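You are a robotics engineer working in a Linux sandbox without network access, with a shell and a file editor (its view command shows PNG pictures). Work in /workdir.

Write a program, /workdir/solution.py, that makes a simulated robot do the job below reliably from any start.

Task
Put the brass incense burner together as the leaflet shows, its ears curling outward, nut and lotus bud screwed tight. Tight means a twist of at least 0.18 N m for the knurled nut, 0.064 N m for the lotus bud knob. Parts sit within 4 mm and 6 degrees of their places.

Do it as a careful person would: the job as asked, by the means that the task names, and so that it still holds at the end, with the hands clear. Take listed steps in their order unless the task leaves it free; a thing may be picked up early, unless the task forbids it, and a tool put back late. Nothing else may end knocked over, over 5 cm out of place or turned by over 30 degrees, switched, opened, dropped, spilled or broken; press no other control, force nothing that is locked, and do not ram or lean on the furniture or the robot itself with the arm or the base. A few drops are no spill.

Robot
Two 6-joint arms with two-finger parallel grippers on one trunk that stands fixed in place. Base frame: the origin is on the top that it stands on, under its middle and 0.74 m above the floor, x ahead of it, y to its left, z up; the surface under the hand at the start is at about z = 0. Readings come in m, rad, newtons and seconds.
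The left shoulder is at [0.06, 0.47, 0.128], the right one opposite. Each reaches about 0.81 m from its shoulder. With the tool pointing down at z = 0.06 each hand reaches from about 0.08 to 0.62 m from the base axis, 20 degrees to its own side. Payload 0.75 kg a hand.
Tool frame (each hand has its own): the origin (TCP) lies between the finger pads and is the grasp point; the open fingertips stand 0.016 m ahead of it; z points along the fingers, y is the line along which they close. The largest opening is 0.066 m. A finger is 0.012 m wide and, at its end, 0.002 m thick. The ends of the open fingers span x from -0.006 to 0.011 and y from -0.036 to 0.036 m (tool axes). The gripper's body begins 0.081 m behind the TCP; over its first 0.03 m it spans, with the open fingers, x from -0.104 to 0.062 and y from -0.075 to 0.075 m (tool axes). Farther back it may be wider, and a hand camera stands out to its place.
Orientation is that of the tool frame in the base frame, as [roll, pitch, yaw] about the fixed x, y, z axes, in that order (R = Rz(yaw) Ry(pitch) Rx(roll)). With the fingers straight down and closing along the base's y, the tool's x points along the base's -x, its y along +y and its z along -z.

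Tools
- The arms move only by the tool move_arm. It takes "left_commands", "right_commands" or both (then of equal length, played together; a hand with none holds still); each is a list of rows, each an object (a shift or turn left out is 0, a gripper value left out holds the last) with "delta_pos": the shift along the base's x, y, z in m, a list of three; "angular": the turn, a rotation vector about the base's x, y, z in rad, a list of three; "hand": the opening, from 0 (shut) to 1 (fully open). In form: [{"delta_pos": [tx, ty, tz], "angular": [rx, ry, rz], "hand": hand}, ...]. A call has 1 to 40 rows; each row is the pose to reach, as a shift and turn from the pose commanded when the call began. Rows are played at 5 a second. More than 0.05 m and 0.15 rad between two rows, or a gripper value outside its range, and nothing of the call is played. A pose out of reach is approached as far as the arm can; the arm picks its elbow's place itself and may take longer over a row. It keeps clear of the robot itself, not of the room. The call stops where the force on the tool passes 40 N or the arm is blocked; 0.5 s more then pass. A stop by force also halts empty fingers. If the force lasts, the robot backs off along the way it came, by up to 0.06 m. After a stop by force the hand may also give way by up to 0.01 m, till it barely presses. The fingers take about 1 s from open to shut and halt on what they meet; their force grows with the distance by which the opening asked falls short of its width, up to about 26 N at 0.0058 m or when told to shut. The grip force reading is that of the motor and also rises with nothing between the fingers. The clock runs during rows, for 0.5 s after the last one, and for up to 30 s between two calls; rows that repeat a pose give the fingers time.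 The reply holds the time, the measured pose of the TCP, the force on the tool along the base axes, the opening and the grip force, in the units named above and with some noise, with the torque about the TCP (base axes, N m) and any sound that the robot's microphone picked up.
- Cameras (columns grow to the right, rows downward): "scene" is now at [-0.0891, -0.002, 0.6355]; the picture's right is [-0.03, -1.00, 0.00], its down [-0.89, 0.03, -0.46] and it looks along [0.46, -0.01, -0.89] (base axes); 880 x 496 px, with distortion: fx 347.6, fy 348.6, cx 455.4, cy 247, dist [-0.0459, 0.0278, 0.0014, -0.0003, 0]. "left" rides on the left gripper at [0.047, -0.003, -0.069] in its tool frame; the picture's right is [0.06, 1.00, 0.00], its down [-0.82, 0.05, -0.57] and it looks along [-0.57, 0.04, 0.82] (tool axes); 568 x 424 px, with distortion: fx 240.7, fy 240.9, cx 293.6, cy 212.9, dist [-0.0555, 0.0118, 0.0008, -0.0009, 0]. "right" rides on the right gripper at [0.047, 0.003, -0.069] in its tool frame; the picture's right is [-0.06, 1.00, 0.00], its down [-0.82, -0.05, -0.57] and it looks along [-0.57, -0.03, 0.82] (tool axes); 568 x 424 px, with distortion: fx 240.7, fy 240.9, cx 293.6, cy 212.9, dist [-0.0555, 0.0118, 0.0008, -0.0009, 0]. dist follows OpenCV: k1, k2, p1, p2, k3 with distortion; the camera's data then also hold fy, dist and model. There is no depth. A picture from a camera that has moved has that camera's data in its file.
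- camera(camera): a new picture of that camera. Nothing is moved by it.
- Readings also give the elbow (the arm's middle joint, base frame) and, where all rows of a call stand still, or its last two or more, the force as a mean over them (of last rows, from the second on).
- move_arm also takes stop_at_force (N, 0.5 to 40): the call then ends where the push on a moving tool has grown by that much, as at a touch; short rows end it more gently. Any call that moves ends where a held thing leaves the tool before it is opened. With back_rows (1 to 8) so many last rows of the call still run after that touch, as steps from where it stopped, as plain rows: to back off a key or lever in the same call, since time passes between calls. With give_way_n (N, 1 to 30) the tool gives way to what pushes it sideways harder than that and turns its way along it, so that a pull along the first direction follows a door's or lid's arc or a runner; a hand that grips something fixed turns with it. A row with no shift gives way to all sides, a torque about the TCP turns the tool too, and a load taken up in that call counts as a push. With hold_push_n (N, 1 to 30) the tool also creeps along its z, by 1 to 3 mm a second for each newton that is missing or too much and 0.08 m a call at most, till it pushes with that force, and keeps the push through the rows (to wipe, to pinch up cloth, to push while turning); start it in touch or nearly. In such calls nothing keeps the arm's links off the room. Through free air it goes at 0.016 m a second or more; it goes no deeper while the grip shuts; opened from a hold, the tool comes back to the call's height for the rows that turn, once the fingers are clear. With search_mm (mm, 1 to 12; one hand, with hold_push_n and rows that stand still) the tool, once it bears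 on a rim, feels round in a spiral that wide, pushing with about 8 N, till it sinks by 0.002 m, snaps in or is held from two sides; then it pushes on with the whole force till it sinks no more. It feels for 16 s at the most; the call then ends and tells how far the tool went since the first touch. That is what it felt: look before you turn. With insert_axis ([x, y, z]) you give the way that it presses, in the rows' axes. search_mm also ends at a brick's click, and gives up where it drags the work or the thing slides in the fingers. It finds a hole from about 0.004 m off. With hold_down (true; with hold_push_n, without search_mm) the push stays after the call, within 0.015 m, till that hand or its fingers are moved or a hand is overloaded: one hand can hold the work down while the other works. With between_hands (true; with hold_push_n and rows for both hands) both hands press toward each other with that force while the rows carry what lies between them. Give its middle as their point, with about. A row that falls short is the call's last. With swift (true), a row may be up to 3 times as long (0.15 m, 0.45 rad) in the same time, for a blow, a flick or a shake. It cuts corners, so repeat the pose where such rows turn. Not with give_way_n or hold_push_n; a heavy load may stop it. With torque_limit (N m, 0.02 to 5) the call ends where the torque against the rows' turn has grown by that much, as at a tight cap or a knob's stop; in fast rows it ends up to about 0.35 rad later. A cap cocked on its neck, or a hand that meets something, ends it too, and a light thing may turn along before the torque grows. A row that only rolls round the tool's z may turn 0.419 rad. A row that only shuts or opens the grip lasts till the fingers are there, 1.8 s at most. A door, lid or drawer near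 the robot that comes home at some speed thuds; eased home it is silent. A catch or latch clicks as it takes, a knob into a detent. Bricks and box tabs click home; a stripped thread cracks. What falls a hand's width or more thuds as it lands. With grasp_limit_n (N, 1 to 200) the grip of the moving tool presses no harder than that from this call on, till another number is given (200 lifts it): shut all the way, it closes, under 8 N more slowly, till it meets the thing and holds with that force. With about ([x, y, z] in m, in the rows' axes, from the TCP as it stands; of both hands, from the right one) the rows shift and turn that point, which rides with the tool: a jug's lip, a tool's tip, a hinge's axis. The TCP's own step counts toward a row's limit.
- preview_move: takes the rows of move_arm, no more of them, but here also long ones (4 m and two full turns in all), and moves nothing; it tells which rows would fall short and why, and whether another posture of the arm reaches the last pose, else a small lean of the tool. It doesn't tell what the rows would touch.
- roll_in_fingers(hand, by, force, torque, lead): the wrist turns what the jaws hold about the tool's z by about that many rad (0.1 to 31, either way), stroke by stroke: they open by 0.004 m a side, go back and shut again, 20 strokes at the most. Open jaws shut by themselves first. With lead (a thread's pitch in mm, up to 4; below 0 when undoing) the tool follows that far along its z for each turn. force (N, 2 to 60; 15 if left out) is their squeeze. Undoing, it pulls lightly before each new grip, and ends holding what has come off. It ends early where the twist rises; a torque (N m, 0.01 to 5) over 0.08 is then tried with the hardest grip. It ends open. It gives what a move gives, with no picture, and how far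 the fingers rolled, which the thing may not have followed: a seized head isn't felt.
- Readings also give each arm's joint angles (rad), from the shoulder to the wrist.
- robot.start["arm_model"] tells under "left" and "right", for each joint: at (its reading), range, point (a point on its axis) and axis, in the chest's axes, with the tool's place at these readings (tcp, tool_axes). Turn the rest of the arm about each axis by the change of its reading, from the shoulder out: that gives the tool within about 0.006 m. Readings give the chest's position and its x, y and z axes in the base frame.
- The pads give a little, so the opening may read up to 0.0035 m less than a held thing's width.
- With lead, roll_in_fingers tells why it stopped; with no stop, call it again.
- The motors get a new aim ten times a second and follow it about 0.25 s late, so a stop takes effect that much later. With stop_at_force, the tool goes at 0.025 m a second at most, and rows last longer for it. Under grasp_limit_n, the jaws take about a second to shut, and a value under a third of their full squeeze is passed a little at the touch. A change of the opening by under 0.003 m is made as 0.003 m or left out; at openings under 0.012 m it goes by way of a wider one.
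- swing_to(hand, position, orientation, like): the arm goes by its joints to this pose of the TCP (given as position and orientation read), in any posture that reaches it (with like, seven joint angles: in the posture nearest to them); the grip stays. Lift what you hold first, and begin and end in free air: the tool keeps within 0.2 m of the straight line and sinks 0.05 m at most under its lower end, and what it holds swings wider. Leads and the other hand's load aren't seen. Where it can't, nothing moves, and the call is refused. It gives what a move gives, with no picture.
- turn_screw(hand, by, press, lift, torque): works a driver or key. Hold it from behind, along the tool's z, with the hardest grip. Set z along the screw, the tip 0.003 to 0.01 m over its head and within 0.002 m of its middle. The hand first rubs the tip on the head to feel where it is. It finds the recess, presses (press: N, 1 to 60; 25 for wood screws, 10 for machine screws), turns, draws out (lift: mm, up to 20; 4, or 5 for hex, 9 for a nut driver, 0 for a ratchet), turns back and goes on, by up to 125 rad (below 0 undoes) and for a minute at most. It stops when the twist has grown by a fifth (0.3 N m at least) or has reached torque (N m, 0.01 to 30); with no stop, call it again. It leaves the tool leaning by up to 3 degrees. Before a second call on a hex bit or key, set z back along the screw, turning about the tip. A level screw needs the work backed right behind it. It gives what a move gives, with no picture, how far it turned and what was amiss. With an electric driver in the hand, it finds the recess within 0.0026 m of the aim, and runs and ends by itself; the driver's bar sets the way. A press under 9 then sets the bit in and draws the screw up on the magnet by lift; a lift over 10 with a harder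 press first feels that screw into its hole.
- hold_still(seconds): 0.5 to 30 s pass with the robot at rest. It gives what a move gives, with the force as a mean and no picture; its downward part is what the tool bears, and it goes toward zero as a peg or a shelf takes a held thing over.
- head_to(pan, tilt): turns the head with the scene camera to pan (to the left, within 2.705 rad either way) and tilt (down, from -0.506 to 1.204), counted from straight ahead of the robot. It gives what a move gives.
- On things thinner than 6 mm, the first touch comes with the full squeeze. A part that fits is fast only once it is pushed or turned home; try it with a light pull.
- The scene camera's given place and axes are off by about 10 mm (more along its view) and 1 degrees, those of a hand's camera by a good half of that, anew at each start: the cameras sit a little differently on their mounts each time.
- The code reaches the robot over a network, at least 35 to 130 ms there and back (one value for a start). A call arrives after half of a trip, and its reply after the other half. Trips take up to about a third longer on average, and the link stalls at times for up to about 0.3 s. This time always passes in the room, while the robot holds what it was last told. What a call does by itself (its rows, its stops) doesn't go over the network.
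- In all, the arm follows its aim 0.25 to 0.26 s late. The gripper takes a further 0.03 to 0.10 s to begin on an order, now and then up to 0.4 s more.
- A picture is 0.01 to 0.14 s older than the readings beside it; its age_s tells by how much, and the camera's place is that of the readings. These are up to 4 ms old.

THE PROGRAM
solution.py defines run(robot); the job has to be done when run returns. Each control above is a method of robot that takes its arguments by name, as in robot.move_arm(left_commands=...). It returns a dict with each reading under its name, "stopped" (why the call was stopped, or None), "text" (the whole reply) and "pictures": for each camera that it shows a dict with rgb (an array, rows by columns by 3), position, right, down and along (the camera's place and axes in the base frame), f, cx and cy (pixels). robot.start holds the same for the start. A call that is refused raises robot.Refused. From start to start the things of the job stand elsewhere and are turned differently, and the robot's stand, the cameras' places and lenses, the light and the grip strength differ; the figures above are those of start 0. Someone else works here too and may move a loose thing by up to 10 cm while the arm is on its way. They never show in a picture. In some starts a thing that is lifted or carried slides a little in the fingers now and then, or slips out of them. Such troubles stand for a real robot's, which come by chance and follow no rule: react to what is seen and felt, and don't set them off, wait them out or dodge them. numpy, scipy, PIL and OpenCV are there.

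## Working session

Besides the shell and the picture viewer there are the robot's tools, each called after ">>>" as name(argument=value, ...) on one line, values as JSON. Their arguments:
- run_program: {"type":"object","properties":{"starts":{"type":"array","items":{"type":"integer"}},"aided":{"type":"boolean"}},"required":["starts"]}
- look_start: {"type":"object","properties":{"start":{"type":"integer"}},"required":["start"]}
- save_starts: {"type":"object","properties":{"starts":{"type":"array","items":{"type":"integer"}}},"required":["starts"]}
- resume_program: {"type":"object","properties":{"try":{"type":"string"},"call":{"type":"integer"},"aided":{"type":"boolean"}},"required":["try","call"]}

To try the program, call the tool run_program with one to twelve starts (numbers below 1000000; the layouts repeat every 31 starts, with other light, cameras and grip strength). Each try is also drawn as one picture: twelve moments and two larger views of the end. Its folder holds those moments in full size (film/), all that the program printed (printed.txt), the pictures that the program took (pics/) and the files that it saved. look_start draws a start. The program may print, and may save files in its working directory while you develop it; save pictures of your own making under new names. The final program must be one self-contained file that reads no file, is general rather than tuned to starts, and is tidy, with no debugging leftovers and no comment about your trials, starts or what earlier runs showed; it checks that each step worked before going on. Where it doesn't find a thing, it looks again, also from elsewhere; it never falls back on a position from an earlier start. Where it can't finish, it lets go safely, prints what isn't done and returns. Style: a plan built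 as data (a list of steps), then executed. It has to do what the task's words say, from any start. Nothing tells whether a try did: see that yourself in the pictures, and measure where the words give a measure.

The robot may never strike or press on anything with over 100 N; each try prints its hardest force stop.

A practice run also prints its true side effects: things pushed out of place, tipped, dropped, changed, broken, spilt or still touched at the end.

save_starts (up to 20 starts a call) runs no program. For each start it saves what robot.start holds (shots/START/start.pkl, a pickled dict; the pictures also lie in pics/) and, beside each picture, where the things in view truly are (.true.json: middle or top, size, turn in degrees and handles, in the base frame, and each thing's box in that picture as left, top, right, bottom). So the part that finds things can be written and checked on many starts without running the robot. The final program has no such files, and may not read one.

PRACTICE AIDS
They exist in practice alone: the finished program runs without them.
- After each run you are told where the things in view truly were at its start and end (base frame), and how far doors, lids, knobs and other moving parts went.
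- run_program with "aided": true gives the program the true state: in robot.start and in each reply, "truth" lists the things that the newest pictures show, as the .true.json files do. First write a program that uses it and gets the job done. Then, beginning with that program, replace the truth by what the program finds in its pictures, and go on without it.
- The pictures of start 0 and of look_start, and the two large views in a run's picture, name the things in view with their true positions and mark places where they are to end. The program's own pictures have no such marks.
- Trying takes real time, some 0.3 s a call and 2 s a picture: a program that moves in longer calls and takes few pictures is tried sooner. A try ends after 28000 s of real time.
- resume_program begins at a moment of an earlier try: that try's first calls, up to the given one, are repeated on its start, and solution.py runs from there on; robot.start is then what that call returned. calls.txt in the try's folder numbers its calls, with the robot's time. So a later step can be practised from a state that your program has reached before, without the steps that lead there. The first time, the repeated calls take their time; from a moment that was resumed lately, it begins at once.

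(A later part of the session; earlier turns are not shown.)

```bash
cd /workdir; cat src/a_head.py src/b_shapes.py src/c_parts.py src/f_belief.py
```

```text
"""Assembles the brass incense burner: finds the parts, fits them by sight and touch, screws them tight."""
from contextlib import suppress
from dataclasses import dataclass, replace
from functools import cached_property
from itertools import product

import cv2
import numpy as np
from scipy.linalg import block_diag
from scipy.spatial import ConvexHull
from scipy.spatial.transform import Rotation

MM = 1e-3
UP = np.array([0.0, 0.0, 1.0])


class Trouble(Exception):
    """A step did not come out as it should."""


# ---------------------------------------------------------------- geometry

def unit(a):
    return a / (np.linalg.norm(a, axis=-1, keepdims=True) + 1e-12)


def ramp(x, low, high):
    return np.clip((x - low) / (high - low), 0, 1)


def turn(vector):
    return cv2.Rodrigues(np.asarray(vector, float))[0]


def turn_vector(rotation):
    return cv2.Rodrigues(np.ascontiguousarray(rotation))[0].ravel()


def about(axis, angle):
    """Rotation matrices about a coordinate axis (0, 1 or 2) for any array of angles."""
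    angle = np.asarray(angle, float)
    i, j = (axis + 1) % 3, (axis + 2) % 3
    out = np.zeros(angle.shape + (3, 3))
    out[..., axis, axis] = 1
    out[..., i, i] = out[..., j, j] = np.cos(angle)
    out[..., j, i] = np.sin(angle)
    out[..., i, j] = -np.sin(angle)
    return out


def pose(position=(0, 0, 0), rotation=np.eye(3)):
    position, rotation = np.asarray(position, float), np.asarray(rotation, float)
    out = np.zeros(np.broadcast_shapes(position.shape[:-1], rotation.shape[:-2]) + (4, 4))
    out[..., :3, :3], out[..., :3, 3], out[..., 3, 3] = rotation, position, 1
    return out


def inverse(frame):
    return np.linalg.inv(frame)


def place(frame, points):
    """Points given in a frame, expressed in that frame's parent."""
    points = np.asarray(points, float)
    if points.ndim == 1:
        return frame[..., :3, :3] @ points + frame[..., :3, 3]
    return points @ np.swapaxes(frame[..., :3, :3], -1, -2) + frame[..., None, :3, 3]


def shifted(frame, shift):
    return pose(frame[..., :3, 3] + shift, frame[..., :3, :3])


def turned(frame, vector, centre):
    rotation = turn(vector)
    return pose(centre - rotation @ centre, rotation) @ frame


def heading(frame):
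    return np.arctan2(frame[..., 1, 0], frame[..., 0, 0])


# ---------------------------------------------------------------- shapes

class Lathe:
    """A turned solid: a closed outline of (radius, height) in mm, and which of its corners show as creases."""

    def __init__(self, outline, creases=()):
        self.outline = np.array(outline, float) * MM
        self.creases = creases
        ring = about(2, np.arange(24) * np.pi / 12)[:, :, 0]
        rings = np.array([ring * r + UP * z for r, z in self.outline])
        self.corners = rings.reshape(-1, 3)
        self.hulls = np.concatenate([rings[:-1], rings[1:]], 1)

    def edges(self, eye, step):
        """Points and tangents of the outlines and creases that face the eye."""
        start, run = self.outline[:-1], np.diff(self.outline, axis=0)
        length = np.linalg.norm(run, axis=1)
        normal = np.c_[run[:, 1], -run[:, 0]] / length[:, None]
        facing = normal[:, 0] * np.hypot(eye[0], eye[1])
        limit = normal[:, 0] * start[:, 0] + normal[:, 1] * (start[:, 1] - eye[2])
        rows = []
        for i, (r, z) in enumerate(start):
            if abs(limit[i]) < facing[i]:
                count = max(round(length[i] / step), 1)
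                along = start[i] + (np.arange(count)[:, None] + 0.5) / count * run[i]
                for angle in np.arccos(limit[i] / facing[i]) * np.array([1, -1]):
                    rows.append(np.c_[along, np.tile([angle, *run[i] / length[i], 0], (count, 1))])
            if r > 0.5 * MM:
                angle = np.linspace(0, 2 * np.pi, max(int(2 * np.pi * r / step), 16), endpoint=False)
                before, after = (facing[j] * np.cos(angle) > limit[j] for j in (i - 1, i))
                angle = angle[(before != after) | (before & (i in self.creases))]
                rows.append(np.outer(angle, [0, 0, 1, 0, 0, 0]) + [r, z, 0, 0, 0, 1])
        r, z, angle, out, up, around = np.concatenate(rows).T
        c, s = np.cos(angle + np.arctan2(eye[1], eye[0])), np.sin(angle + np.arctan2(eye[1], eye[0]))
        return np.c_[r * c, r * s, z], np.c_[out * c - around * s, out * s + around * c, up]

    def last_hit(self, points, rays):
        """How far along each ray the solid is last met; minus infinity for a miss."""
        start, run = self.outline[:-1], np.diff(self.outline, axis=0)
        rise = np.where(abs(run[:, 1]) < 1e-6, 1e-6, run[:, 1])
        height = points[:, 2:] - start[:, 1]
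        radius, growth = start[:, 0] + run[:, 0] / rise * height, run[:, 0] / rise * rays[:, 2:]
        a = (rays[:, :2] ** 2).sum(1)[:, None] - growth ** 2 + 1e-12
        b = (points[:, :2] * rays[:, :2]).sum(1)[:, None] - radius * growth
        gap = b * b - a * ((points[:, :2] ** 2).sum(1)[:, None] - radius ** 2)
        far = (np.multiply.outer([1, -1], np.sqrt(np.maximum(gap, 0))) - b) / a
        share = (height + far * rays[:, 2:]) / rise
        return np.where((gap > 0) & (share >= 0) & (share <= 1), far, -np.inf).max((0, 2))


class Block:
    """A convex solid, given by its corners in mm."""

    def __init__(self, corners):
        self.corners = np.array(corners, float) * MM
        self.hulls = self.corners[None]
        hull = ConvexHull(self.corners)
        self.planes = hull.equations
        self.sides = [(*np.delete(hull.simplices[f], k), f, g) for f in range(len(hull.simplices))
                      for k, g in enumerate(hull.neighbors[f])
                      if f < g and self.planes[f, :3] @ self.planes[g, :3] < 0.9999]

    def edges(self, eye, step):
        facing = self.planes @ np.r_[eye, 1] > 0
        points, tangents = [np.zeros((0, 3))], [np.zeros((0, 3))]
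        for a, b, f, g in self.sides:
            if facing[f] != facing[g] or facing[f] and self.planes[f, :3] @ self.planes[g, :3] < 0.5:
                run = self.corners[b] - self.corners[a]
                count = max(round(np.linalg.norm(run) / step), 1)
                points.append(self.corners[a] + (np.arange(count)[:, None] + 0.5) / count * run)
                tangents.append(np.tile(unit(run), (count, 1)))
        return np.concatenate(points), np.concatenate(tangents)

    def last_hit(self, points, rays):
        slope = rays @ self.planes[:, :3].T + 1e-12
        far = -(points @ self.planes[:, :3].T + self.planes[:, 3]) / slope
        enter, leave = np.where(slope < 0, far, -np.inf).max(1), np.where(slope > 0, far, np.inf).min(1)
        return np.where(enter < leave, leave, -np.inf)


def slab(outline, thickness, y=0):
    """A convex outline in x and z, drawn out along y."""
    return Block([(x, y + side * thickness / 2, z) for x, z in outline for side in (-1, 1)])


def box(x0, x1, width, z0, z1, y=0):
    return slab([(x0, z0), (x1, z0), (x1, z1), (x0, z1)], width, y)


class Shape:
    """Solids that move together, each with its pose in the shape's frame."""

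    def __init__(self, *solids):
        self.solids = [s if isinstance(s, tuple) else (s, np.eye(4)) for s in solids]

    def __add__(self, other):
        return Shape(*self.solids, *other.solids)

    def at(self, frame):
        return Shape(*[(solid, frame @ own) for solid, own in self.solids])

    @cached_property
    def corners(self):
        return np.concatenate([place(own, solid.corners) for solid, own in self.solids])

    @cached_property
    def middle(self):
        return (self.corners.min(0) + self.corners.max(0)) / 2

    @cached_property
    def hulls(self):
        """Sets of points whose convex hulls together cover the shape."""
        return [hull for solid, own in self.solids for hull in place(own, solid.hulls)]

    def last_hit(self, points, rays):
        far = np.full(len(points), -np.inf)
        for solid, own in self.solids:
            far = np.maximum(far, solid.last_hit((points - own[:3, 3]) @ own[:3, :3], rays @ own[:3, :3]))
        return far

    def edges(self, eye, step, others=None):
        """The edges seen from the eye: points, tangents, and whether only the room lies beyond each."""
        points, tangents = [], []
        for solid, own in self.solids:
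            p, t = solid.edges(place(inverse(own), eye), step)
            points.append(place(own, p))
            tangents.append(t @ own[:3, :3].T)
        points, tangents = np.concatenate(points), np.concatenate(tangents)
        everything = self + others if others else self
        seen = everything.last_hit(points, unit(eye - points)) < 1.5 * MM
        points, tangents = points[seen], tangents[seen]
        rays = unit(eye - points)
        aside = unit(np.cross(rays, tangents)) * 1.2 * MM
        left, right = (np.isfinite(everything.last_hit(points + side * aside, rays)) for side in (1, -1))
        return points, np.where((left & ~right)[:, None], -tangents, tangents), left != right


# ---------------------------------------------------------------- the burner's parts

HALF_TURN = pose(rotation=about(2, np.pi))
SOCKET_RADIUS, SOCKET_TOP = 70.4, 39.6

FOOT = Shape(Lathe([(0, 0), (66, 0), (66, 8.5), (31, 22), (4, 22), (4, 78), (3.2, 80), (0, 80)], (2, 3, 4, 6)))
STEM = Shape(Lathe([(6.7, 0), (18.3, 0), (25.2, 14), (25.2, 22), (18.3, 36), (6.7, 36), (6.7, 0)], (0, 1, 4, 5)))
SOCKET = Shape(box(60.9, 63.6, 16.8, 15.7, SOCKET_TOP), box(77.2, 79.9, 16.8, 15.7, SOCKET_TOP),
               box(60.9, 79.9, 2.7, 15.7, SOCKET_TOP, 7.05), box(60.9, 79.9, 2.7, 15.7, SOCKET_TOP, -7.05),
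               box(50, 60.9, 11, 25, 34.4))
SOCKETS = SOCKET + SOCKET.at(HALF_TURN)
BASIN = Shape(Lathe([(4.5, 0), (20, 0), (34.7, 4), (49.3, 12), (54.1, 20), (56, 26.4), (53, 37), (49.3, 44), (48.4, 48),
                     (50, 49), (50, 56), (46.2, 56), (46.2, 30), (40, 16), (24, 3), (4.5, 3), (4.5, 0)], (9, 10, 11, 15)))
BOWL = BASIN + SOCKETS
NUT = Shape(Lathe([(4.5, 10), (4.5, 0), (9.7, 0), (9.7, 18.8), (13.3, 18.8), (13.3, 39), (0, 39)], (1, 2, 3, 4, 5)))
EAR = Shape(box(-5, 5, 7.6, 0, 22.4), slab([(-6.5, 22.4), (6.5, 22.4), (10.1, 49.7), (-3.1, 49.7)], 7.6),
            slab([(-3.1, 49.7), (10.1, 49.7), (18.9, 65.6), (13.7, 80), (1.2, 66.8)], 7.6),
            slab([(23.2 + 10.8 * np.cos(a), 74.4 + 10.8 * np.sin(a)) for a in np.arange(20) * np.pi / 10], 10))
NECK = Shape(Lathe([(24.6, 6.4), (41, 6.4), (41, 0), (44, 0), (44, 6.4), (54, 6.4), (54, 10.5), (28.5, 10.5),
                    (28.5, 28), (25.9, 28), (24.6, 25.6), (24.6, 6.4)], range(10)))
CUP = Shape(Lathe([(0, 0), (20.4, 0), (22.9, 3.7), (22.9, 22), (27.5, 22), (27.5, 36), (25.4, 36), (25.4, 31), (0, 31)],
                  (4, 5, 6)))
LID = Shape(Lathe([(0, 0), (36, 0), (36, 3), (32.7, 6), (32.7, 33.8), (22.5, 43.4), (11, 47.7), (11, 61.6), (3, 61.6),
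                   (3, 71), (1.5, 73), (0, 73)], (6, 7, 8)))
BUD = Shape(Lathe([(3.3, 8), (3.3, 0), (9, 0), (9, 4.8), (13.2, 12.3), (13.2, 24.2), (0, 42.2)], (1, 2)))
HOLDER = Shape(box(15.1, 35.3, 18.4, 8, 28.2))
HOLDERS = HOLDER + HOLDER.at(HALF_TURN)
STAND = Shape(box(-60, 60, 60, 0, 8)) + HOLDERS
STAND_IN_BLOCKS = Shape(*[box(x, x + 30, 30, 0, 8, y) for x in (-60, -30, 0, 30) for y in (-15, 15)]) + HOLDERS
IN_STAND = [side @ pose([25.2 * MM, 0, 8 * MM]) for side in (np.eye(4), HALF_TURN)]
LEAFLET_WIDTH = 0.42

ARM_BASES = {"left": pose([0.06, 0.47, 0]), "right": pose([0.06, -0.47, 0])}
PLATE = Block([(111.7 * np.cos(a), 111.7 * np.sin(a), z) for a in np.radians(np.arange(22.5, 360, 45)) for z in (0, 7)])
TURRET = Shape(Lathe([(0, 0), (72, 0), (72, 130), (0, 130)]), box(-200, 0, 112, 0, 50))
MAST_FOOT = Lathe([(0, 0), (47, 0), (47, 60), (0, 60)])
MAST = Shape(MAST_FOOT, box(-170, -110, 62, 300, 301))
LANDMARKS = Shape(MAST_FOOT, *[(PLATE, base) for base in ARM_BASES.values()])


def lying(a, b):
    """A turned part on its side, touching the table with two corners (radius, height) of its outline."""
    rotation = about(1, np.arctan2(b[0] - a[0], b[1] - a[1]) - np.pi / 2)
    return pose(rotation @ [a[0] + b[0], 0, -a[1] - b[1]] * MM / 2, rotation)


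def upside_down(height):
    return pose(height * MM * UP, about(1, np.pi))


def flat(side):
    """An ear on one of its faces."""
    rotation = about(0, side * np.radians(89))
    return pose(4.5 * MM * UP - rotation @ EAR.middle, rotation)


def grounded(shape, rotation):
    """A shape turned so, with its middle over the origin and its lowest point on the table."""
    return pose(-rotation @ shape.middle * [1, 1, 0] - (shape.corners @ rotation[2]).min() * UP, rotation)


def fingers(opening):
    """Both fingers in the tool's frame, drawn a little too large."""
    corners = np.array([(10, -0.5, 17.5), (-2, -0.5, 17.5), (10, 3, 17.5), (-2, 3, 17.5), (-18, 3, -30), (18, 3, -30),
                        (18, 20, -25), (-18, 20, -25), (23, 30, -50), (-26, 6, -55), (-26, 32, -55), (23, 6, -50)])
    return Shape(*[Block((corners + [0, opening / 2 / MM, 0]) * [1, side, 1]) for side in (1, -1)])


class FingerOutline:
    """The fingers' outline as their own camera sees it."""
    middle = np.zeros(3)

    def __init__(self, opening):
        corners = np.array([(16.96, 17.96, -25), (8.74, -0.32, 16.54), (-0.82, -0.85, 15.21), (-16.98, 3.55, -30)]) * MM
        shares = [np.linspace(0, 0.96, 30), np.linspace(0.15, 0.85, 12), np.linspace(0.04, 1, 30)]
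        runs = list(zip(corners + [0, opening / 2, 0], np.diff(corners, axis=0), shares))
        points = np.concatenate([start + np.outer(share, run) for start, run, share in runs])
        tangents = np.concatenate([np.tile(unit(run), (len(share), 1)) for _, run, share in runs])
        self.points, self.tangents = np.r_[points, points * [1, -1, 1]], np.r_[-tangents, tangents * [1, -1, 1]]

    def edges(self, *_):
        return self.points, self.tangents, np.ones(len(self.points), bool)

# ---------------------------------------------------------------- what is known, and how well

def cross_matrix(a):
    return np.cross(np.eye(3), a)


class Belief:
    """One Kalman filter over the errors of both arms, their cameras and all things."""

    def __init__(self):
        self.covariance, self.members = np.zeros((0, 0)), []

    def enrol(self, member, covariance):
        first = len(self.covariance)
        self.covariance = block_diag(self.covariance, covariance)
        self.members.append(member)
        return slice(first, len(self.covariance))

    def columns(self, slot, slope):
        out = np.zeros((6, len(self.covariance)))
        out[:, slot] = slope
        return out

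    def loosen(self, slot, covariance, keep=1.0):
        """Keeps a share of what is known about these errors, and adds new doubt."""
        self.covariance[slot] *= keep
        self.covariance[:, slot] *= keep
        self.covariance[slot, slot] += covariance

    def doubt(self, slope):
        return slope @ self.covariance @ slope.T

    def surprise(self, slope, departure, noise):
        return departure @ np.linalg.solve(self.doubt(slope) + noise, departure)

    def update(self, slope, departure, noise):
        gain = self.covariance @ slope.T @ np.linalg.inv(self.doubt(slope) + noise)
        self.covariance -= gain @ slope @ self.covariance
        self.covariance = (self.covariance + self.covariance.T) / 2
        for member in self.members:
            member.correct(gain[member.slot] @ departure)


class Body:
    """Something with an uncertain pose that rides on a parent: an arm, another body, or None for the table."""

    def __init__(self, belief):
        self.belief, self.slot = belief, belief.enrol(self, np.zeros((6, 6)))
        self.parent = self.local = None

    def put(self, parent, local, covariance):
        self.parent, self.local = parent, local
        self.belief.loosen(self.slot, covariance, keep=0)

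    @property
    def ground(self):
        return self.parent.frame if self.parent else np.eye(4)

    @property
    def frame(self):
        return self.ground @ self.local

    @property
    def pivot(self):
        return np.zeros(3) if isinstance(self.parent, Arm) else self.local[:3, 3]

    def own_slope(self, point):
        axes, lever = self.ground[:3, :3], point - place(self.ground, self.pivot)
        return np.block([[axes, -cross_matrix(lever) @ axes], [0 * axes, axes]])

    def slope(self, point):
        """How all errors shift a point that rides with the body, and turn it."""
        return self.belief.columns(self.slot, self.own_slope(point)) + (self.parent.slope(point) if self.parent else 0)

    def correct(self, change):
        if self.local is not None:
            self.local = shifted(turned(self.local, change[3:], self.pivot), change[:3])
```

```bash
cd /workdir; cat src/g_arm.py src/h_grips.py
```

```text
# ---------------------------------------------------------------- the arms

UPPER_ARM, FOREARM, HAND, ELBOW_OFFSET = 0.30588, 0.2999, 0.1997, 0.196
JOINT_LOW = np.array([-3.0, -1.7, 0.42, -2.7, 0.25, -2.95])
JOINT_HIGH = np.array([3.0, 1.2, 2.92, 2.7, 2.1, 2.95])
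JOINT_SAG = np.array([0, 23, 6, 0, 2, 0]) * 1e-3
JOINT_PLAY = np.array([4, 21, 10, 4, 6, 4]) * 1e-3
JOINT_DOUBT = np.r_[[25] * 6, 15, 15, 20, [4] * 6] * 1e-3
FULL_OPENING = 0.066


def between(a, b, shares):
    """Poses on the straight way from a to b."""
    vector = turn_vector(b[:3, :3] @ a[:3, :3].T)
    return np.array([pose(a[:3, 3] + share * (b - a)[:3, 3], turn(share * vector) @ a[:3, :3]) for share in shares])


def gap(a, b):
    """The distance and the angle between two poses."""
    return np.linalg.norm((a - b)[:3, 3]), np.linalg.norm(turn_vector(a[:3, :3] @ b[:3, :3].T))


class Arm:
    """One arm: its kinematics, and moves that allow for the friction and sag of its soft joints."""

    def __init__(self, robot, side, belief):
        self.robot, self.side, self.belief = robot, side, belief
        self.shoulder = place(ARM_BASES[side], [0, 0, 0.128])
        self.errors, self.slot = np.zeros(15), belief.enrol(self, np.diag(JOINT_DOUBT ** 2))
        self.sag, self.play, self.way = JOINT_SAG.copy(), JOINT_PLAY.copy(), np.zeros(6)
        self.friction_doubt = np.array([np.diag([0.012, 0.3 * play]) ** 2 for play in JOINT_PLAY])
        self.reading = self.load = None
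        self.read(robot.start)
        self.command, self.learnt_at = self.forward(self.reading - self.sag), self.reading
        self.mount = inverse(self.read_tool) @ camera_pose(robot.start["pictures"][side])
        self.camera = Body(belief)
        self.camera.put(self, self.mount, spread(5, 0.5))

    def links(self, q):
        """The frames at the six joints; the last is the tool's."""
        frame, out = pose(self.shoulder), []
        upper = UPPER_ARM * about(1, ELBOW_OFFSET)[:, 2]
        for k, (axis, length) in enumerate([(2, 0 * UP), (1, 0 * UP), (1, upper), (2, FOREARM * UP), (1, 0 * UP), (2, HAND * UP)]):
            frame = frame @ pose(length, about(axis, q[..., k]))
            out.append(frame)
        return out

    def forward(self, q):
        return self.links(q)[-1]

    def backward(self, frames):
        """Joint angles for tool poses, with the elbow up and the wrist bent down."""
        wrist = place(frames, [0, 0, -HAND]) - self.shoulder
        cosine = ((wrist ** 2).sum(-1) - UPPER_ARM ** 2 - FOREARM ** 2) / (2 * UPPER_ARM * FOREARM)
        bend = np.arccos(np.clip(cosine, -1, 1))
        waist = np.arctan2(wrist[..., 1], wrist[..., 0])
        lean = (np.arctan2(np.hypot(wrist[..., 0], wrist[..., 1]), wrist[..., 2])
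                - np.arctan2(FOREARM * np.sin(bend), UPPER_ARM + FOREARM * np.cos(bend)))
        rest = np.swapaxes(about(2, waist) @ about(1, lean + bend), -1, -2) @ frames[..., :3, :3]
        return np.stack([waist, lean - ELBOW_OFFSET, bend + ELBOW_OFFSET, np.arctan2(rest[..., 1, 2], rest[..., 0, 2]),
                         np.arccos(np.clip(rest[..., 2, 2], -1, 1)), np.arctan2(rest[..., 2, 1], -rest[..., 2, 0])], -1)

    def reaches(self, postures):
        """Whether postures keep within the joints' limits, or at least go no farther out than the present one."""
        low, high = np.minimum(JOINT_LOW - 0.12, self.posture - 0.01), np.maximum(JOINT_HIGH + 0.08, self.posture + 0.01)
        return bool(((postures > low) & (postures < high)).all())

    def error_terms(self, q):
        """How the true joint angles depart from the read ones: by fixed offsets, by flexing, and by a local rest."""
        links = self.links(q)
        flex = np.zeros((6, 3))
        for k, joint in enumerate((1, 2, 4)):
            flex[joint, k] = np.cross(place(links[5], [0, 0, -0.1]) - links[joint][:3, 3], -UP) @ links[joint][:3, 1]
        return np.c_[np.eye(6), flex / [0.5, 0.3, 0.1], np.eye(6)]

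    def slope(self, point):
        """How all errors shift a point that rides with the tool, and turn it."""
        axes = [(frame[:3, axis], frame[:3, 3]) for frame, axis in zip(self.links(self.posture), (2, 1, 1, 2, 1, 2))]
        by_joint = np.array([np.r_[np.cross(axis, point - at), axis] for axis, at in axes]).T
        return self.belief.columns(self.slot, by_joint @ self.error_terms(self.reading))

    def correct(self, change):
        self.errors = self.errors + change

    def unsettle(self, keep, first=9):
        """Forgets a share of the local errors, as after a move or a change of load; or, from the first on, of all."""
        self.errors[first:] *= keep
        doubt = np.diag(JOINT_DOUBT[first:] ** 2) * (1 - keep ** 2)
        self.belief.loosen(slice(self.slot.start + first, self.slot.stop), doubt, keep)

    @property
    def posture(self):
        return self.reading + self.error_terms(self.reading) @ self.errors

    @property
    def frame(self):
        return self.forward(self.posture)

    def note(self, read_tool):
        before, self.read_tool, self.reading = self.reading, read_tool, self.backward(read_tool)
        if before is not None:
            self.unsettle(np.exp(-np.linalg.norm(self.reading - before) / 1.5))

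    def read(self, reply):
        self.note(pose(reply[self.side + "_position"], Rotation.from_euler("xyz", reply[self.side + "_orientation"]).as_matrix()))
        self.width, self.reply = reply[self.side + "_gripper_width"], reply

    def view(self, stuff="parts"):
        picture = self.robot.camera(camera=self.side)["pictures"][self.side]
        self.note(camera_pose(picture) @ inverse(self.mount))
        return View(picture, self.camera.frame, stuff, None if stuff == "robot" else fingers(self.width).at(self.frame))

    def restate(self):
        """Gives the command anew as a whole pose. Rows only shift it, so this is how it gets known exactly."""
        command = self.forward(self.reading - self.sag)
        with suppress(self.robot.Refused):
            self.read(self.robot.swing_to(hand=self.side, position=command[:3, 3].tolist(),
                                          orientation=Rotation.from_matrix(command[:3, :3]).as_euler("xyz").tolist(),
                                          like=list(self.reply[self.side + "_joint angles"])))
            self.command = command

    def send(self, frames, opening=None, **options):
        """Plays commanded poses as rows. Tells whether all of them ran."""
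        hand = {} if opening is None else {"hand": float(np.clip(opening / FULL_OPENING, 0, 1))}
        for first in range(0, len(frames), 40):
            rows, vector = [], np.zeros(3)
            for frame in frames[first:first + 40]:
                short = turn_vector(frame[:3, :3] @ self.command[:3, :3].T)
                vector = min(short, short - 2 * np.pi * unit(short), key=lambda other: np.linalg.norm(other - vector))
                rows.append({"delta_pos": (frame - self.command)[:3, 3].tolist(), "angular": vector.tolist(), **hand})
            self.read(self.robot.move_arm(**{self.side + "_commands": rows}, **options))
            self.command = frames[first + len(rows) - 1]
            if self.reply["stopped"] or "out of reach" in self.reply["text"]:
                stopped, self.command = self.reply, self.read_tool
                self.restate()
                self.reply = stopped
                return False
        return True

    def follow(self, postures, opening=None, free=True):
        """Goes through true postures, each joint commanded as far past its goal as its friction holds it back."""
        last, commands, moved = self.reading, [self.backward(self.command)], np.zeros(6, bool)
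        for posture in postures:
            goal = posture - self.error_terms(posture) @ self.errors
            moving = abs(goal - last) > 0.001
            self.way = np.where(moving, np.sign(goal - last), self.way)
            last, moved = np.where(moving, goal, last), moved | moving
            commands.append(np.where(moving, goal - self.sag + self.way * self.play, commands[-1]))
        frames = []
        for a, b in zip(commands, commands[1:]):
            distance, angle = gap(self.forward(a), self.forward(b))
            frames += list(self.forward(np.linspace(a, b, int(max(distance / 0.04, angle / 0.125)) + 2)[1:]))
        if not self.send(frames + frames[-1:], opening):
            raise Trouble(f"the {self.side} arm was stopped: {self.reply['stopped'] or 'out of reach'}")
        if free:
            self.learn_friction(self.reading - last, moved * self.way)

    def learn_friction(self, miss, way):
        """A small Kalman filter per joint for its sag and for the half width of its friction."""
        travel, self.learnt_at = np.linalg.norm(self.reading - self.learnt_at), self.reading
        self.friction_doubt[:, 0, 0] += (0.3 * JOINT_PLAY + 0.002) ** 2 * (min(travel, 1) + 0.03)
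        self.friction_doubt[:, 1, 1] += (0.1 * JOINT_PLAY) ** 2 * (min(travel, 1) + 0.03)
        slope = np.c_[abs(way), -way]
        shared = np.einsum("jab,jb->ja", self.friction_doubt, slope)
        gain = shared / ((shared * slope).sum(1) + 0.002 ** 2)[:, None]
        self.friction_doubt -= gain[:, :, None] * shared[:, None]
        self.sag, self.play = self.sag + gain[:, 0] * miss, np.maximum(self.play + gain[:, 1] * miss, 0)

    def line(self, goal, step=0.02, opening=None, free=True):
        """Moves the tool straight to a pose, by rows of this length."""
        distance, angle = gap(self.frame, goal)
        count = int(max(distance / step, angle / 0.1)) + 1
        postures = self.backward(between(self.frame, goal, np.arange(1, count + 1) / count))
        if not self.reaches(postures):
            raise Trouble(f"the {self.side} arm does not reach there")
        self.follow(postures, opening, free)

    def settle(self, goal, within=MM, step=0.02):
        """Moves to a pose in free air, and corrects until the tool is over it."""
        for _ in range(4):
            self.line(goal, step)
            if np.linalg.norm((self.frame - goal)[:3, 3] * [1, 1, 0.4]) < within:
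                return

    def open_to(self, opening, **options):
        """Works the fingers. A stop halts them half way but also eases the arm, so the order is then given again."""
        if not any(self.send([self.command] * 2, opening, **options) for _ in range(3)):
            raise Trouble(f"the {self.side} fingers were stopped")

    def ease(self):
        """Takes back whatever push the command still holds, so that the arm stays put when it lets go."""
        self.send([self.forward(self.reading - self.sag)] * 2)

    def twist(self, to, step=0.4, **options):
        """Rolls the wrist to an angle. Tells whether it got there."""
        by = to - self.backward(self.command)[5]
        return self.send(self.command @ pose(rotation=about(2, np.linspace(0, by, int(abs(by) / step) + 2)[1:])), **options)

# ---------------------------------------------------------------- how each part lies and is held

def tool_at(position, yaw, pitch=0.0):
    """The tool pointing down, or by pitch toward yaw; it closes across that direction."""
    return pose(position, about(2, yaw) @ about(1, np.pi - np.asarray(pitch)))


@dataclass
class Grip:
    """The tool's pose in a part's frame, the width that it shuts to (0 for any), and how wide it opens for that."""
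    frame: np.ndarray
    width: float
    opening: float
    cost: float


def grips(point, width, pitches, yaws=(0,), depth=8, aside=2, room=26, cost=0.0, best=0):
    """Grips that put a point of the part (mm) between the pads, this far ahead of the TCP and beside it."""
    return [Grip(tool_at(np.array(point) * MM, np.radians(yaw), np.radians(pitch)) @ pose([-aside * MM, 0, -depth * MM]),
                 width * MM, min((width + room) * MM, FULL_OPENING), cost + min(abs(pitch - best) / 45, 1) ** 2)
            for yaw in yaws for pitch in pitches]


def rim_grips():
    return [replace(grip, frame=pose(rotation=about(2, np.radians(angle))) @ grip.frame)
            for angle in (45, 68, 90, 112, 135) for grip in grips((48.1, 0, 51), 3.8, (-25, 0, 25), (90, -90), room=24)]


@dataclass(eq=False)
class Kind:
    """A sort of part. Rests are the ways it can be laid on the table, fallen those that it may only fall in,
    and makeshift those to let it go in when nothing else will do. Haze is the share by which a fit may misjudge
    its distance, swell the share by which it looks larger than its shape."""
    shape: Shape
    symmetry: int
    grips: tuple
    rests: tuple = (np.eye(4),)
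    fallen: tuple = ()
    makeshift: tuple = ()
    haze: float = 0.008
    swell: float = 0.0
    rest_cost: float = 0.0

    def __post_init__(self):
        self.round = self.symmetry > 2
        self.spins = pose(rotation=about(2, np.arange(self.symmetry) * 2 * np.pi / self.symmetry))

    def yaws(self, rest, count):
        """The turns about the upright that make a difference to this way of lying."""
        return np.arange(1 if self.round and abs(rest[2, 2]) > 0.99 else count) * 2 * np.pi / count


def small_part_grips(height, width, length):
    """From above on the axis for screwing, at a slant for standing it up, and by its ends where there is no room."""
    by_ends = pose(length / 2 * MM * UP, about(0, np.pi / 2))
    return (grips((0, 0, height), width, [0], depth=5, aside=0)
            + grips((0, 0, height), width, (-135, -112, -90, -68, -46, -40, 45, 51, 57, 68, 90, 112, 135), depth=9)
            + [replace(grip, frame=by_ends @ grip.frame) for grip in grips((0, 0, 0), length, [0], room=20, cost=3)])


def ear_grips():
    """By its faces, also when it stands on its back; or by its edges, which is all that it offers when it lies flat."""
    by_faces = [grip for yaw, cost in ((0, 0), (180, 1.5)) for grip in grips((2, 0, 38), 7.6, (-45, *LEANS), [yaw], depth=6, cost=cost)]
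    by_faces += grips((3, 0, 38), 7.6, (-104, -80, -55), depth=11, aside=4, cost=4)
    blade, curl = pose([1.3 * MM, 0, 33 * MM], about(1, np.radians(7.5))), pose([24 * MM, 0, 74.4 * MM], about(1, np.radians(95)))
    return by_faces + [replace(grip, frame=at @ grip.frame) for at, width, cost in ((blade, 13.1, 5), (curl, 21.6, 8))
                       for pitch, depth in ((45, 15), (90, 13))
                       for grip in grips((0, 0, 0), width, (-pitch, pitch), (90, -90), depth, aside=4, room=20, cost=cost)]


def body_grips(height, width, depth=8):
    """From above for carrying, and at a slant for standing it up again."""
    return grips((0, 0, height), width, LEANS, depth=depth) + grips((0, 0, height), width, (-60, -45, 60), depth=depth, cost=3)


LEANS = (-30, -15, 0, 15, 30, 45)
ON_SHOULDER = lying((32.7, 33.8), (3, 71))
KINDS = {
    "foot": Kind(FOOT, 16, grips((0, 0, 40), 8, LEANS, room=30)),
    "bowl": Kind(BOWL, 2, rim_grips(), swell=0.005),
    "stand": Kind(STAND, 2, []),
    "neck": Kind(NECK, 16, grips((0, 0, 24), 57, LEANS)),
    "lid": Kind(LID, 16, body_grips(57, 22) + grips((0, 0, 57), 22, (-92, -78, 78, 92), depth=10, cost=3), swell=0.022,
                fallen=[lying((36, 3), (32.7, 33.8)), ON_SHOULDER], makeshift=[grounded(LID, about(1, 0.4)), ON_SHOULDER]),
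    "cup": Kind(CUP, 16, body_grips(32, 55), fallen=[lying((22.9, 3.7), (27.5, 22))], swell=0.02),
    "stem": Kind(STEM, 16, body_grips(18, 50.4, 5), fallen=[lying((25.2, 14), (25.2, 22))], swell=0.023),
    "nut": Kind(NUT, 16, small_part_grips(28.5, 26.6, 39), [lying((13.3, 0), (13.3, 39)), np.eye(4)], [upside_down(39)], haze=0.02),
    "bud": Kind(BUD, 16, small_part_grips(18.5, 27, 41), [lying((13.3, 0), (13.3, 42)), np.eye(4)],
                fallen=[lying((13.2, 24.2), (1.5, 42.2))], haze=0.06, swell=0.01),
    "ear": Kind(EAR, 1, ear_grips(), [flat(1), flat(-1), *[grounded(EAR, about(1, tilt)) for tilt in np.radians([68, -104])]],
                haze=0.015, rest_cost=12),
}


class Thing(Body):
    """A part, or the ears' stand: its parent is what it sits on, or the arm that holds it.
    Its hollows are the seats that it may have dropped into, each a support and a pose on that."""

    def __init__(self, belief, name):
        super().__init__(belief)
        self.name, self.kind = name, KINDS[name.split()[-1]]
        self.shape, self.grip, self.failed = self.kind.shape, None, []
        self.inspected, self.seated, self.hollows = True, False, []

    @property
    def middle(self):
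        return place(self.frame, self.shape.middle)

    @property
    def solid(self):
        return self.shape.at(self.frame)

    @property
    def root(self):
        return self.parent.root if isinstance(self.parent, Thing) else self

    @property
    def on_burner(self):
        return self.parent is not None and self.root.name == "foot" and not self.grip

    @property
    def freedom(self):
        """How it may have moved unseen."""
        if self.grip:
            return spread([2.5, 1, 3], [3, 5, 3])
        if self.parent:
            return spread(1.5, [1.5, 1.5, 3])
        return spread([5, 5, 0.5], [0.3, 0.3, 6])

    def lay(self, frame, shift, rotation):
        self.put(None, frame, spread([shift, shift, 0.3], [0.2, 0.2, rotation]))
```

```bash
cd /workdir; cat src/i_plan.py src/l_main.py
```

```text
# ---------------------------------------------------------------- keeping clear, and choosing grips and ways

FINGER_POINTS = np.array([(x, side * y, z) for z, x0, x1, thick in ((15, -3, 9, 3), (-5, -10, 14, 8), (-30, -18, 20, 18), (-58, -27, 28, 28))
                          for x in (x0, x1) for y in (0, thick) for side in (1, -1)]) * MM
FINGER_SIDES = np.tile([[0, 0.5, 0], [0, -0.5, 0]], (len(FINGER_POINTS) // 2, 1))
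HAND_POINTS = np.array([(x, y, -81) for x in (-35, 40) for y in (-75, -38, 0, 38, 75)]
                       + [(x, y, -111) for x in (-35, 40) for y in (-75, 75)] + [(0, -75, -81), (0, 75, -81)]
                       + [(x, y, z) for y in (-25, 25) for x, z in ((-70, -85), (-104, -85), (-115, -125), (58, -60), (62, -81),
                                                                   (62, -110), (40, -160), (-60, -160), (30, -210), (-30, -210))]) * MM
ROBOT_COLUMNS = np.array([(0, 0, 0.05, 0.06), *[(x, 0, 0.04, 0.8) for x in (0, -0.05, -0.1)],
                          *[(x, y, radius, top) for y in (-0.47, 0.47)
                            for x, radius, top in ((0.06, 0.112, 0.008), (0.06, 0.09, 0.1), (0.06, 0.065, 0.18), (-0.08, 0.08, 0.05))]])
SPOTS = np.array([(x, y, 0) for x in np.arange(0.0, 0.5, 0.025) for y in np.arange(-0.45, 0.451, 0.025)])
BACK_OFF = 0.04
HOP_COST = 3.0
ELBOW_ROOM = 0.19
JOINT_STEP = np.array([0.06, 0.06, 0.07, 0.1, 0.1, 0.11])


def columns_of(shape):
    """Upright cylinders (x, y, radius, top) that cover a shape."""
    found = []
    for hull in shape.hulls:
        centre = (hull.min(0) + hull.max(0))[:2] / 2
        found.append((*centre, max(np.linalg.norm(hull[:, :2] - centre, axis=1).max(), 0.012), hull[:, 2].max()))
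    kept = []
    for x, y, radius, top in sorted(found, key=lambda column: -column[2] - column[3]):
        if not any(np.hypot(x - a, y - b) + radius < r + 5 * MM and top < t + 3 * MM for a, b, r, t in kept):
            kept.append((x, y, radius, top))
    return np.array(kept)


def clearance(points, columns):
    """For each set of points, its least distance from the columns."""
    least = np.full(points.shape[:-2], np.inf)
    for x, y, radius, top in columns:
        distance = np.maximum(np.hypot(points[..., 0] - x, points[..., 1] - y) - radius, points[..., 2] - top)
        least = np.minimum(least, distance.min(-1))
    return least


def room_at(spots, columns):
    return clearance(spots[:, None] - UP, columns)


def arm_clearance(arm, postures, opening, columns, touchable=()):
    """How far hand and forearm keep from table and columns; the fingers may go among the touchable ones."""
    links = arm.links(postures)
    hand = place(links[5], HAND_POINTS)
    tips = place(links[5], FINGER_POINTS + FINGER_SIDES * np.asarray(opening)[..., None, None])
    forearm = place(links[3], np.outer([0, -0.07, -0.14, -0.21, -0.28], UP))
    return np.min([clearance(hand, [*columns, *touchable]), hand[..., 2].min(-1) + 3 * MM, clearance(tips, columns) + 4 * MM,
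                   3 * tips[..., 2].min(-1) + 8 * MM, clearance(forearm, [*columns, *touchable]) - 0.03], 0)


def arm_columns(arm):
    """Columns that cover a hand and its forearm where they are."""
    links = arm.links(arm.posture)
    hand = place(links[5], np.array([(0, 0, -10), (0, 0, -95), (-75, 0, -100), (45, 0, -85), (0, 0, -170)]) * MM)
    points = np.r_[hand, place(links[3], np.outer([0, -0.1, -0.2], UP))]
    radii = [0.04, 0.08, 0.045, 0.03, 0.06, 0.04, 0.04, 0.04]
    return [(x, y, radius, z + radius) for (x, y, z), radius in zip(points, radii)]


def tight_cost(room):
    return np.where(room < 3 * MM, np.inf, (np.maximum(0.03 - room, 0) / 0.012) ** 2 + 20 * ramp(room, 7 * MM, 4 * MM))


def stretch_cost(q):
    """A nearly straight arm reads its own friction as a great force, and stops for it."""
    return (np.maximum(0.95 - q[..., 2], 0) / 0.12) ** 2


def posture_cost(q):
    margin = np.minimum(q - JOINT_LOW, JOINT_HIGH - q)
    cost = (np.maximum(1 - margin / [0.2, 0.2, 0.6, 0.5, 0.3, 0.4], 0) ** 2).sum(-1) + 0.03 * q[..., 5] ** 2 + 0.15 * q[..., 3] ** 2
    return np.where(margin.min(-1) < -0.02, np.inf, cost + stretch_cost(q) + 20 * ramp(margin.min(-1), 0.06, 0.02))


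def backed_off(tools, distance=BACK_OFF):
    """Where the hand waits before it takes a thing, and after it has let go."""
    return shifted(tools, unit(UP - tools[..., :3, 2]) * distance)


def cheapest(index, costs, size):
    """The least cost for each value of the index."""
    out = np.full(size, np.inf)
    np.minimum.at(out, index, costs)
    return out


@dataclass
class Options:
    """Ways to hold a thing: in which of the poses asked, by which arm and grip, spun to which frame, at what cost."""
    state: np.ndarray
    hold: np.ndarray
    spin: np.ndarray
    frame: np.ndarray
    cost: np.ndarray


@dataclass
class Move:
    """One carry: who holds the thing how, its frame before and after, and whether that is its goal."""
    arm: Arm
    grip: Grip
    start: np.ndarray
    end: np.ndarray
    final: bool
    cost: float


class Planner:
    """Chooses arm and grip and, where one grip cannot do it all, the places to set a thing down on the way."""

    def __init__(self, arms, thing, columns, burner, spots=SPOTS):
        self.arms, self.thing, self.columns, self.burner, self.spots = arms, thing, list(columns), list(burner), spots
        self.present_grip = thing.grip and replace(thing.grip, frame=inverse(thing.local))
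        self.grips = thing.kind.grips + ([self.present_grip] if thing.grip else [])
        self.holds = [(arm, grip) for arm in arms for grip in self.grips]

    def options(self, frames, lift=0.04, on_burner=False, upright=False):
        held = np.array([grip.frame for grip in self.grips])
        opening, extra = np.array([(grip.opening, grip.cost) for grip in self.grips]).T
        spun = frames[:, None] @ self.thing.kind.spins
        upward = np.einsum("sni,gij->sngj", spun[..., 2, :3], held[:, :3, :3])
        state, spin, grip = np.nonzero((upward[..., 2] < (-0.99 if upright else -0.5)) & (abs(upward[..., 1]) < 0.25))
        tools, found = spun[state, spin] @ held[grip], []
        obstacles = (self.columns, self.burner) if on_burner else (self.columns + self.burner, [])
        for k, arm in enumerate(self.arms):
            postures = arm.backward(np.array([tools, backed_off(tools), shifted(tools, lift * UP)]))
            cost = posture_cost(postures).max(0) + extra[grip]
            ok = np.isfinite(cost)
            cost[ok] += tight_cost(arm_clearance(arm, postures[0, ok], opening[grip[ok]], *obstacles))
            ok = np.isfinite(cost)
            found.append((state[ok], k * len(held) + grip[ok], spin[ok], spun[state[ok], spin[ok]], cost[ok]))
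        return Options(*map(np.concatenate, zip(*found)))

    def starts(self):
        """The ways to take the thing from where it is; those near a grip that failed cost more."""
        thing = self.thing
        if thing.grip:
            hold = (self.arms.index(thing.parent) + 1) * len(self.grips) - 1
            return Options(*np.array([[0], [hold], [0]]), thing.frame[None], np.zeros(1))
        starts = self.options(thing.frame[None], on_burner=thing.on_burner)
        for k, (hold, frame) in enumerate(zip(starts.hold, starts.frame)):
            arm, grip = self.holds[hold]
            starts.cost[k] += 3 * sum(arm is other and gap(frame @ grip.frame, tool)[1] < 0.3 for other, tool in thing.failed)
        return starts

    def direct_costs(self, goals, lift):
        """For each goal on the burner, the cost of carrying the thing there in one grip."""
        starts, ends = self.starts(), self.options(goals, lift, on_burner=True)
        return cheapest(ends.state, ends.cost + cheapest(starts.hold, starts.cost, len(self.holds))[ends.hold], len(goals))

    def slide(self, goal):
        """The best way to draw the thing straight over the table to a goal, or as far toward it as one grip goes.
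        It has to be pushed by the flat of a pad, or it would slip out sideways."""
        start, spins, shares = self.thing.frame, self.thing.kind.spins, np.linspace(0, 1, 9)
        frames, shift = between(start, goal, shares), (goal - start)[:3, 3]
        ways = self.options(frames, lift=0)
        costs = np.full((len(shares), len(self.holds), len(spins)), np.inf)
        costs[ways.state, ways.hold, ways.spin] = ways.cost + 30 * (ways.frame[:, :3, 0] @ unit(shift)) ** 2
        left = np.where(shares < 1, HOP_COST + 40 * (1 - shares) * np.linalg.norm(shift), 0)
        costs = np.maximum.accumulate(costs)[3:] + left[3:, None, None]
        stop, hold, spin = np.unravel_index(costs.argmin(), costs.shape)
        return Move(*self.holds[hold], start @ spins[spin], frames[3 + stop] @ spins[spin], True, costs.min())

    def drag(self):
        """The best way to draw a cornered thing into the open, pinched across in whatever way it lies."""
        thing, columns = self.thing, self.columns + self.burner
        yaw, pitch, depth = np.array(list(product(np.arange(24) * np.pi / 12, np.linspace(-1, 1, 7), (0.009, 0.013)))).T
        tools = tool_at(thing.middle, yaw, pitch) @ pose(np.outer(-depth, UP))
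        openings = 2 * abs(place(inverse(tools), thing.solid.corners)[..., 1]).max(-1) + 0.01
        shifts = np.linspace(0, 0.09, 4)[:, None, None] * about(2, np.arange(16) * np.pi / 8)[:, :, 0]
        lanes = thing.middle + shifts
        room = room_at(lanes.reshape(-1, 3), columns).reshape(4, -1)
        off_table = np.linalg.norm(lanes[-1, :, None, :2] - self.spots[:, :2], axis=2).min(1) > 0.03
        lane_costs = np.where(off_table | (room.min(0) < min(room[0, 0], 0.03)), np.inf, 60 * np.maximum(0.11 - room[-1], 0))
        ways = shifted(tools[:, None, None], shifts)
        costs = []
        for arm in self.arms:
            postures = arm.backward(ways)
            hand_room = arm_clearance(arm, postures, np.minimum(openings + 0.006, FULL_OPENING)[:, None, None], columns)
            own = posture_cost(arm.backward(backed_off(tools))) + 400 * depth - 3.6 + np.where(openings > FULL_OPENING, np.inf, 0)
            costs.append((posture_cost(postures) + tight_cost(hand_room)).max(1) + own[:, None] + lane_costs)
        k, tool, lane = np.unravel_index(np.argmin(costs), np.shape(costs))
        grip = Grip(inverse(thing.frame) @ tools[tool], 0, min(openings[tool] + 0.006, FULL_OPENING), 0)
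        return Move(self.arms[k], grip, thing.frame, shifted(thing.frame, shifts[-1, lane]), False, np.min(costs))

    def rests(self, *more_ways):
        """Poses on free spots of the table, and what each costs."""
        kind, spots = self.thing.kind, self.spots
        ways = [(pose(rotation=about(2, yaw)) @ rest, kind.rest_cost + 12 * (k >= len(kind.rests)))
                for k, rest in enumerate((*kind.rests, *kind.makeshift, *more_ways)) for yaw in kind.yaws(rest, 8)]
        lies, extra = map(np.array, zip(*ways))
        room = room_at(spots, self.columns + self.burner) - np.linalg.norm(place(lies, kind.shape.corners)[..., :2], axis=2).max()
        cost = tight_cost(room - 6 * MM) + abs(spots[:, 1]) + 10 * np.maximum(0.08 - room, 0)
        if self.burner:
            cost += 60 * np.maximum(ELBOW_ROOM - np.linalg.norm(spots[:, :2] - self.burner[0][:2], axis=1), 0)
        best = np.argsort(cost + 4 * abs(spots[:, 1]))[:min(np.isfinite(cost).sum(), 1500 // len(lies))]
        return (pose(spots[best])[:, None] @ lies).reshape(-1, 4, 4), (cost[best, None] + extra).ravel()

    def choose(self, goals, costs, **manner):
        """The first move on the cheapest way to one of the goals."""
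        starts, ends = self.starts(), self.options(goals, **manner)
        hold, frame, cost = ends.hold, ends.frame, ends.cost + costs[ends.state]
        onward = cheapest(hold, cost, len(self.holds))
        if not (starts.cost + onward[starts.hold] < 1.5 * HOP_COST).any():
            frames, spot_costs = self.rests()
            rests = self.options(frames)
            retaken = rests.cost + np.array([np.inf if grip is self.present_grip else 0 for _, grip in self.holds])[rests.hold]
            for _ in range(3):
                further = cheapest(rests.state, retaken + onward[rests.hold], len(frames)) + spot_costs + HOP_COST
                via = rests.cost + further[rests.state]
                onward = np.minimum(onward, cheapest(rests.hold, via, len(self.holds)))
            hold, frame, cost = np.r_[hold, rests.hold], np.r_[frame, rests.frame], np.r_[cost, via]
        total = starts.cost + onward[starts.hold]
        if not np.isfinite(total).any():
            raise Trouble(f"no way to bring the {self.thing.name} to its place")
        first = total.argmin()
        last = np.where(hold == starts.hold[first], cost, np.inf).argmin()
        return Move(*self.holds[starts.hold[first]], starts.frame[first], frame[last], last < len(ends.hold), total[first])


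def route(arm, goal, opening, columns):
    """True postures that take the arm, and what it holds, to a pose past all columns."""
    def raised(frame, height):
        return np.clip(arm.backward(shifted(frame, max(height - frame[2, 3], 0) * UP)), JOINT_LOW + 0.05, JOINT_HIGH - 0.05)

    start, best = arm.frame, (np.inf, None)
    load = place(arm.load.local, arm.load.shape.corners[::3]) if arm.load else np.zeros((1, 3))
    for height in (0, 0.1, 0.13, 0.16, 0.19, 0.22, 0.26, 0.3, 0.34):
        first, last = raised(start, height), raised(goal, height)
        middle = (first + last) / 2
        drawn_in = arm.backward(tool_at(arm.shoulder * [1, 1, 0] + [0.28 * np.cos(middle[0]), 0.28 * np.sin(middle[0]), height],
                                        middle[0] - middle[5]))
        for corners in ([first, last], [first, middle + [0, -0.25, 0.3, 0, -0.05, 0], last], [first, drawn_in, last]):
            corners = [arm.posture, *corners, arm.backward(goal)]
            postures = np.concatenate([np.linspace(a, b, int((abs(b - a) / JOINT_STEP).max()) + 2)[1:]
                                       for a, b in zip(corners, corners[1:]) if abs(b - a).max() > 0.005] or [corners[-1:]])
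            carried = place(arm.forward(postures), load)
            room = np.min([arm_clearance(arm, postures, opening, columns), clearance(carried, columns), carried[..., 2].min(-1)], 0)
            cost = 3 * height + (0.05 + (np.maximum(0.03 - room, 0) / 0.012) ** 3 + 0.2 * stretch_cost(postures)).sum()
            if cost < best[0] and arm.reaches(postures):
                best = cost, postures
    if best[1] is None:
        raise Trouble(f"the {arm.side} arm finds no way there")
    return best[1]

# ---------------------------------------------------------------- the plan

def above(height, yaws=(0,)):
    return [pose(height * MM * UP, about(2, yaw)) for yaw in yaws]


ON_ROD = 60 * MM * UP
IN_BOWL = [side @ pose([SOCKET_RADIUS * MM, 0, 19 * MM]) for side in (np.eye(4), HALF_TURN)]
PLAN = [
    (Work.begin, Step("parts")),
    (Work.set_out, Step("foot")),
    (Work.put_on_bare_foot, Step("stem", "foot", above(24), 56, 1.5, ("foot",))),
    *[(Work.clear_away, Step(part)) for part in ("nut", "bud", "cup", "lid", "neck")],
    (Work.put_on, Step("bowl", "foot", above(60, np.arange(12) * np.pi / 12), 20, 0.4, ("foot", "stem"))),
    (Work.screw, Step("nut", "foot", above(63.5), 16.5, 0.3, ("bowl",), thread=8.5, torque=0.18, push=3)),
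    (Work.put_in_socket, Step("first ear", "bowl", IN_BOWL, 20.6, 0.5, ("bowl",), watched=True)),
    (Work.put_in_socket, Step("second ear", "bowl", IN_BOWL, 20.6, 0.5, ("bowl",), watched=True)),
    (Work.put_on, Step("neck", "bowl", above(49.6), 6.4, 1.2, ("bowl",))),
    (Work.put_on, Step("cup", "neck", above(6), 22, 1.0, ("neck",))),
    (Work.put_on, Step("lid", "neck", above(10.5), 31.5, 1.2, ("neck", "cup"))),
    (Work.screw, Step("bud", "lid", above(61.6), 11.4, 0.3, ("lid",), thread=7, torque=0.064, push=9)),
]
MAY_BE_LEFT_OUT = (Work.set_out, Work.clear_away)


def run(robot):
    work = Work(robot)
    for done, (action, step) in enumerate(PLAN):
        try:
            work.perform(action, step)
        except Trouble as reason:
            if action not in MAY_BE_LEFT_OUT:
                left = [step.part for _, step in PLAN[done:] if step.support]
                print(f"Stopped: {reason}. Not done: {', '.join(left)}.")
                break
    else:
        print("The burner is put together, with nut and bud tight.")
    try:
        work.missing.clear()
        work.perform(Work.finish, None)
    except Trouble as reason:
        print(f"The hands are not clear: {reason}.")
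```

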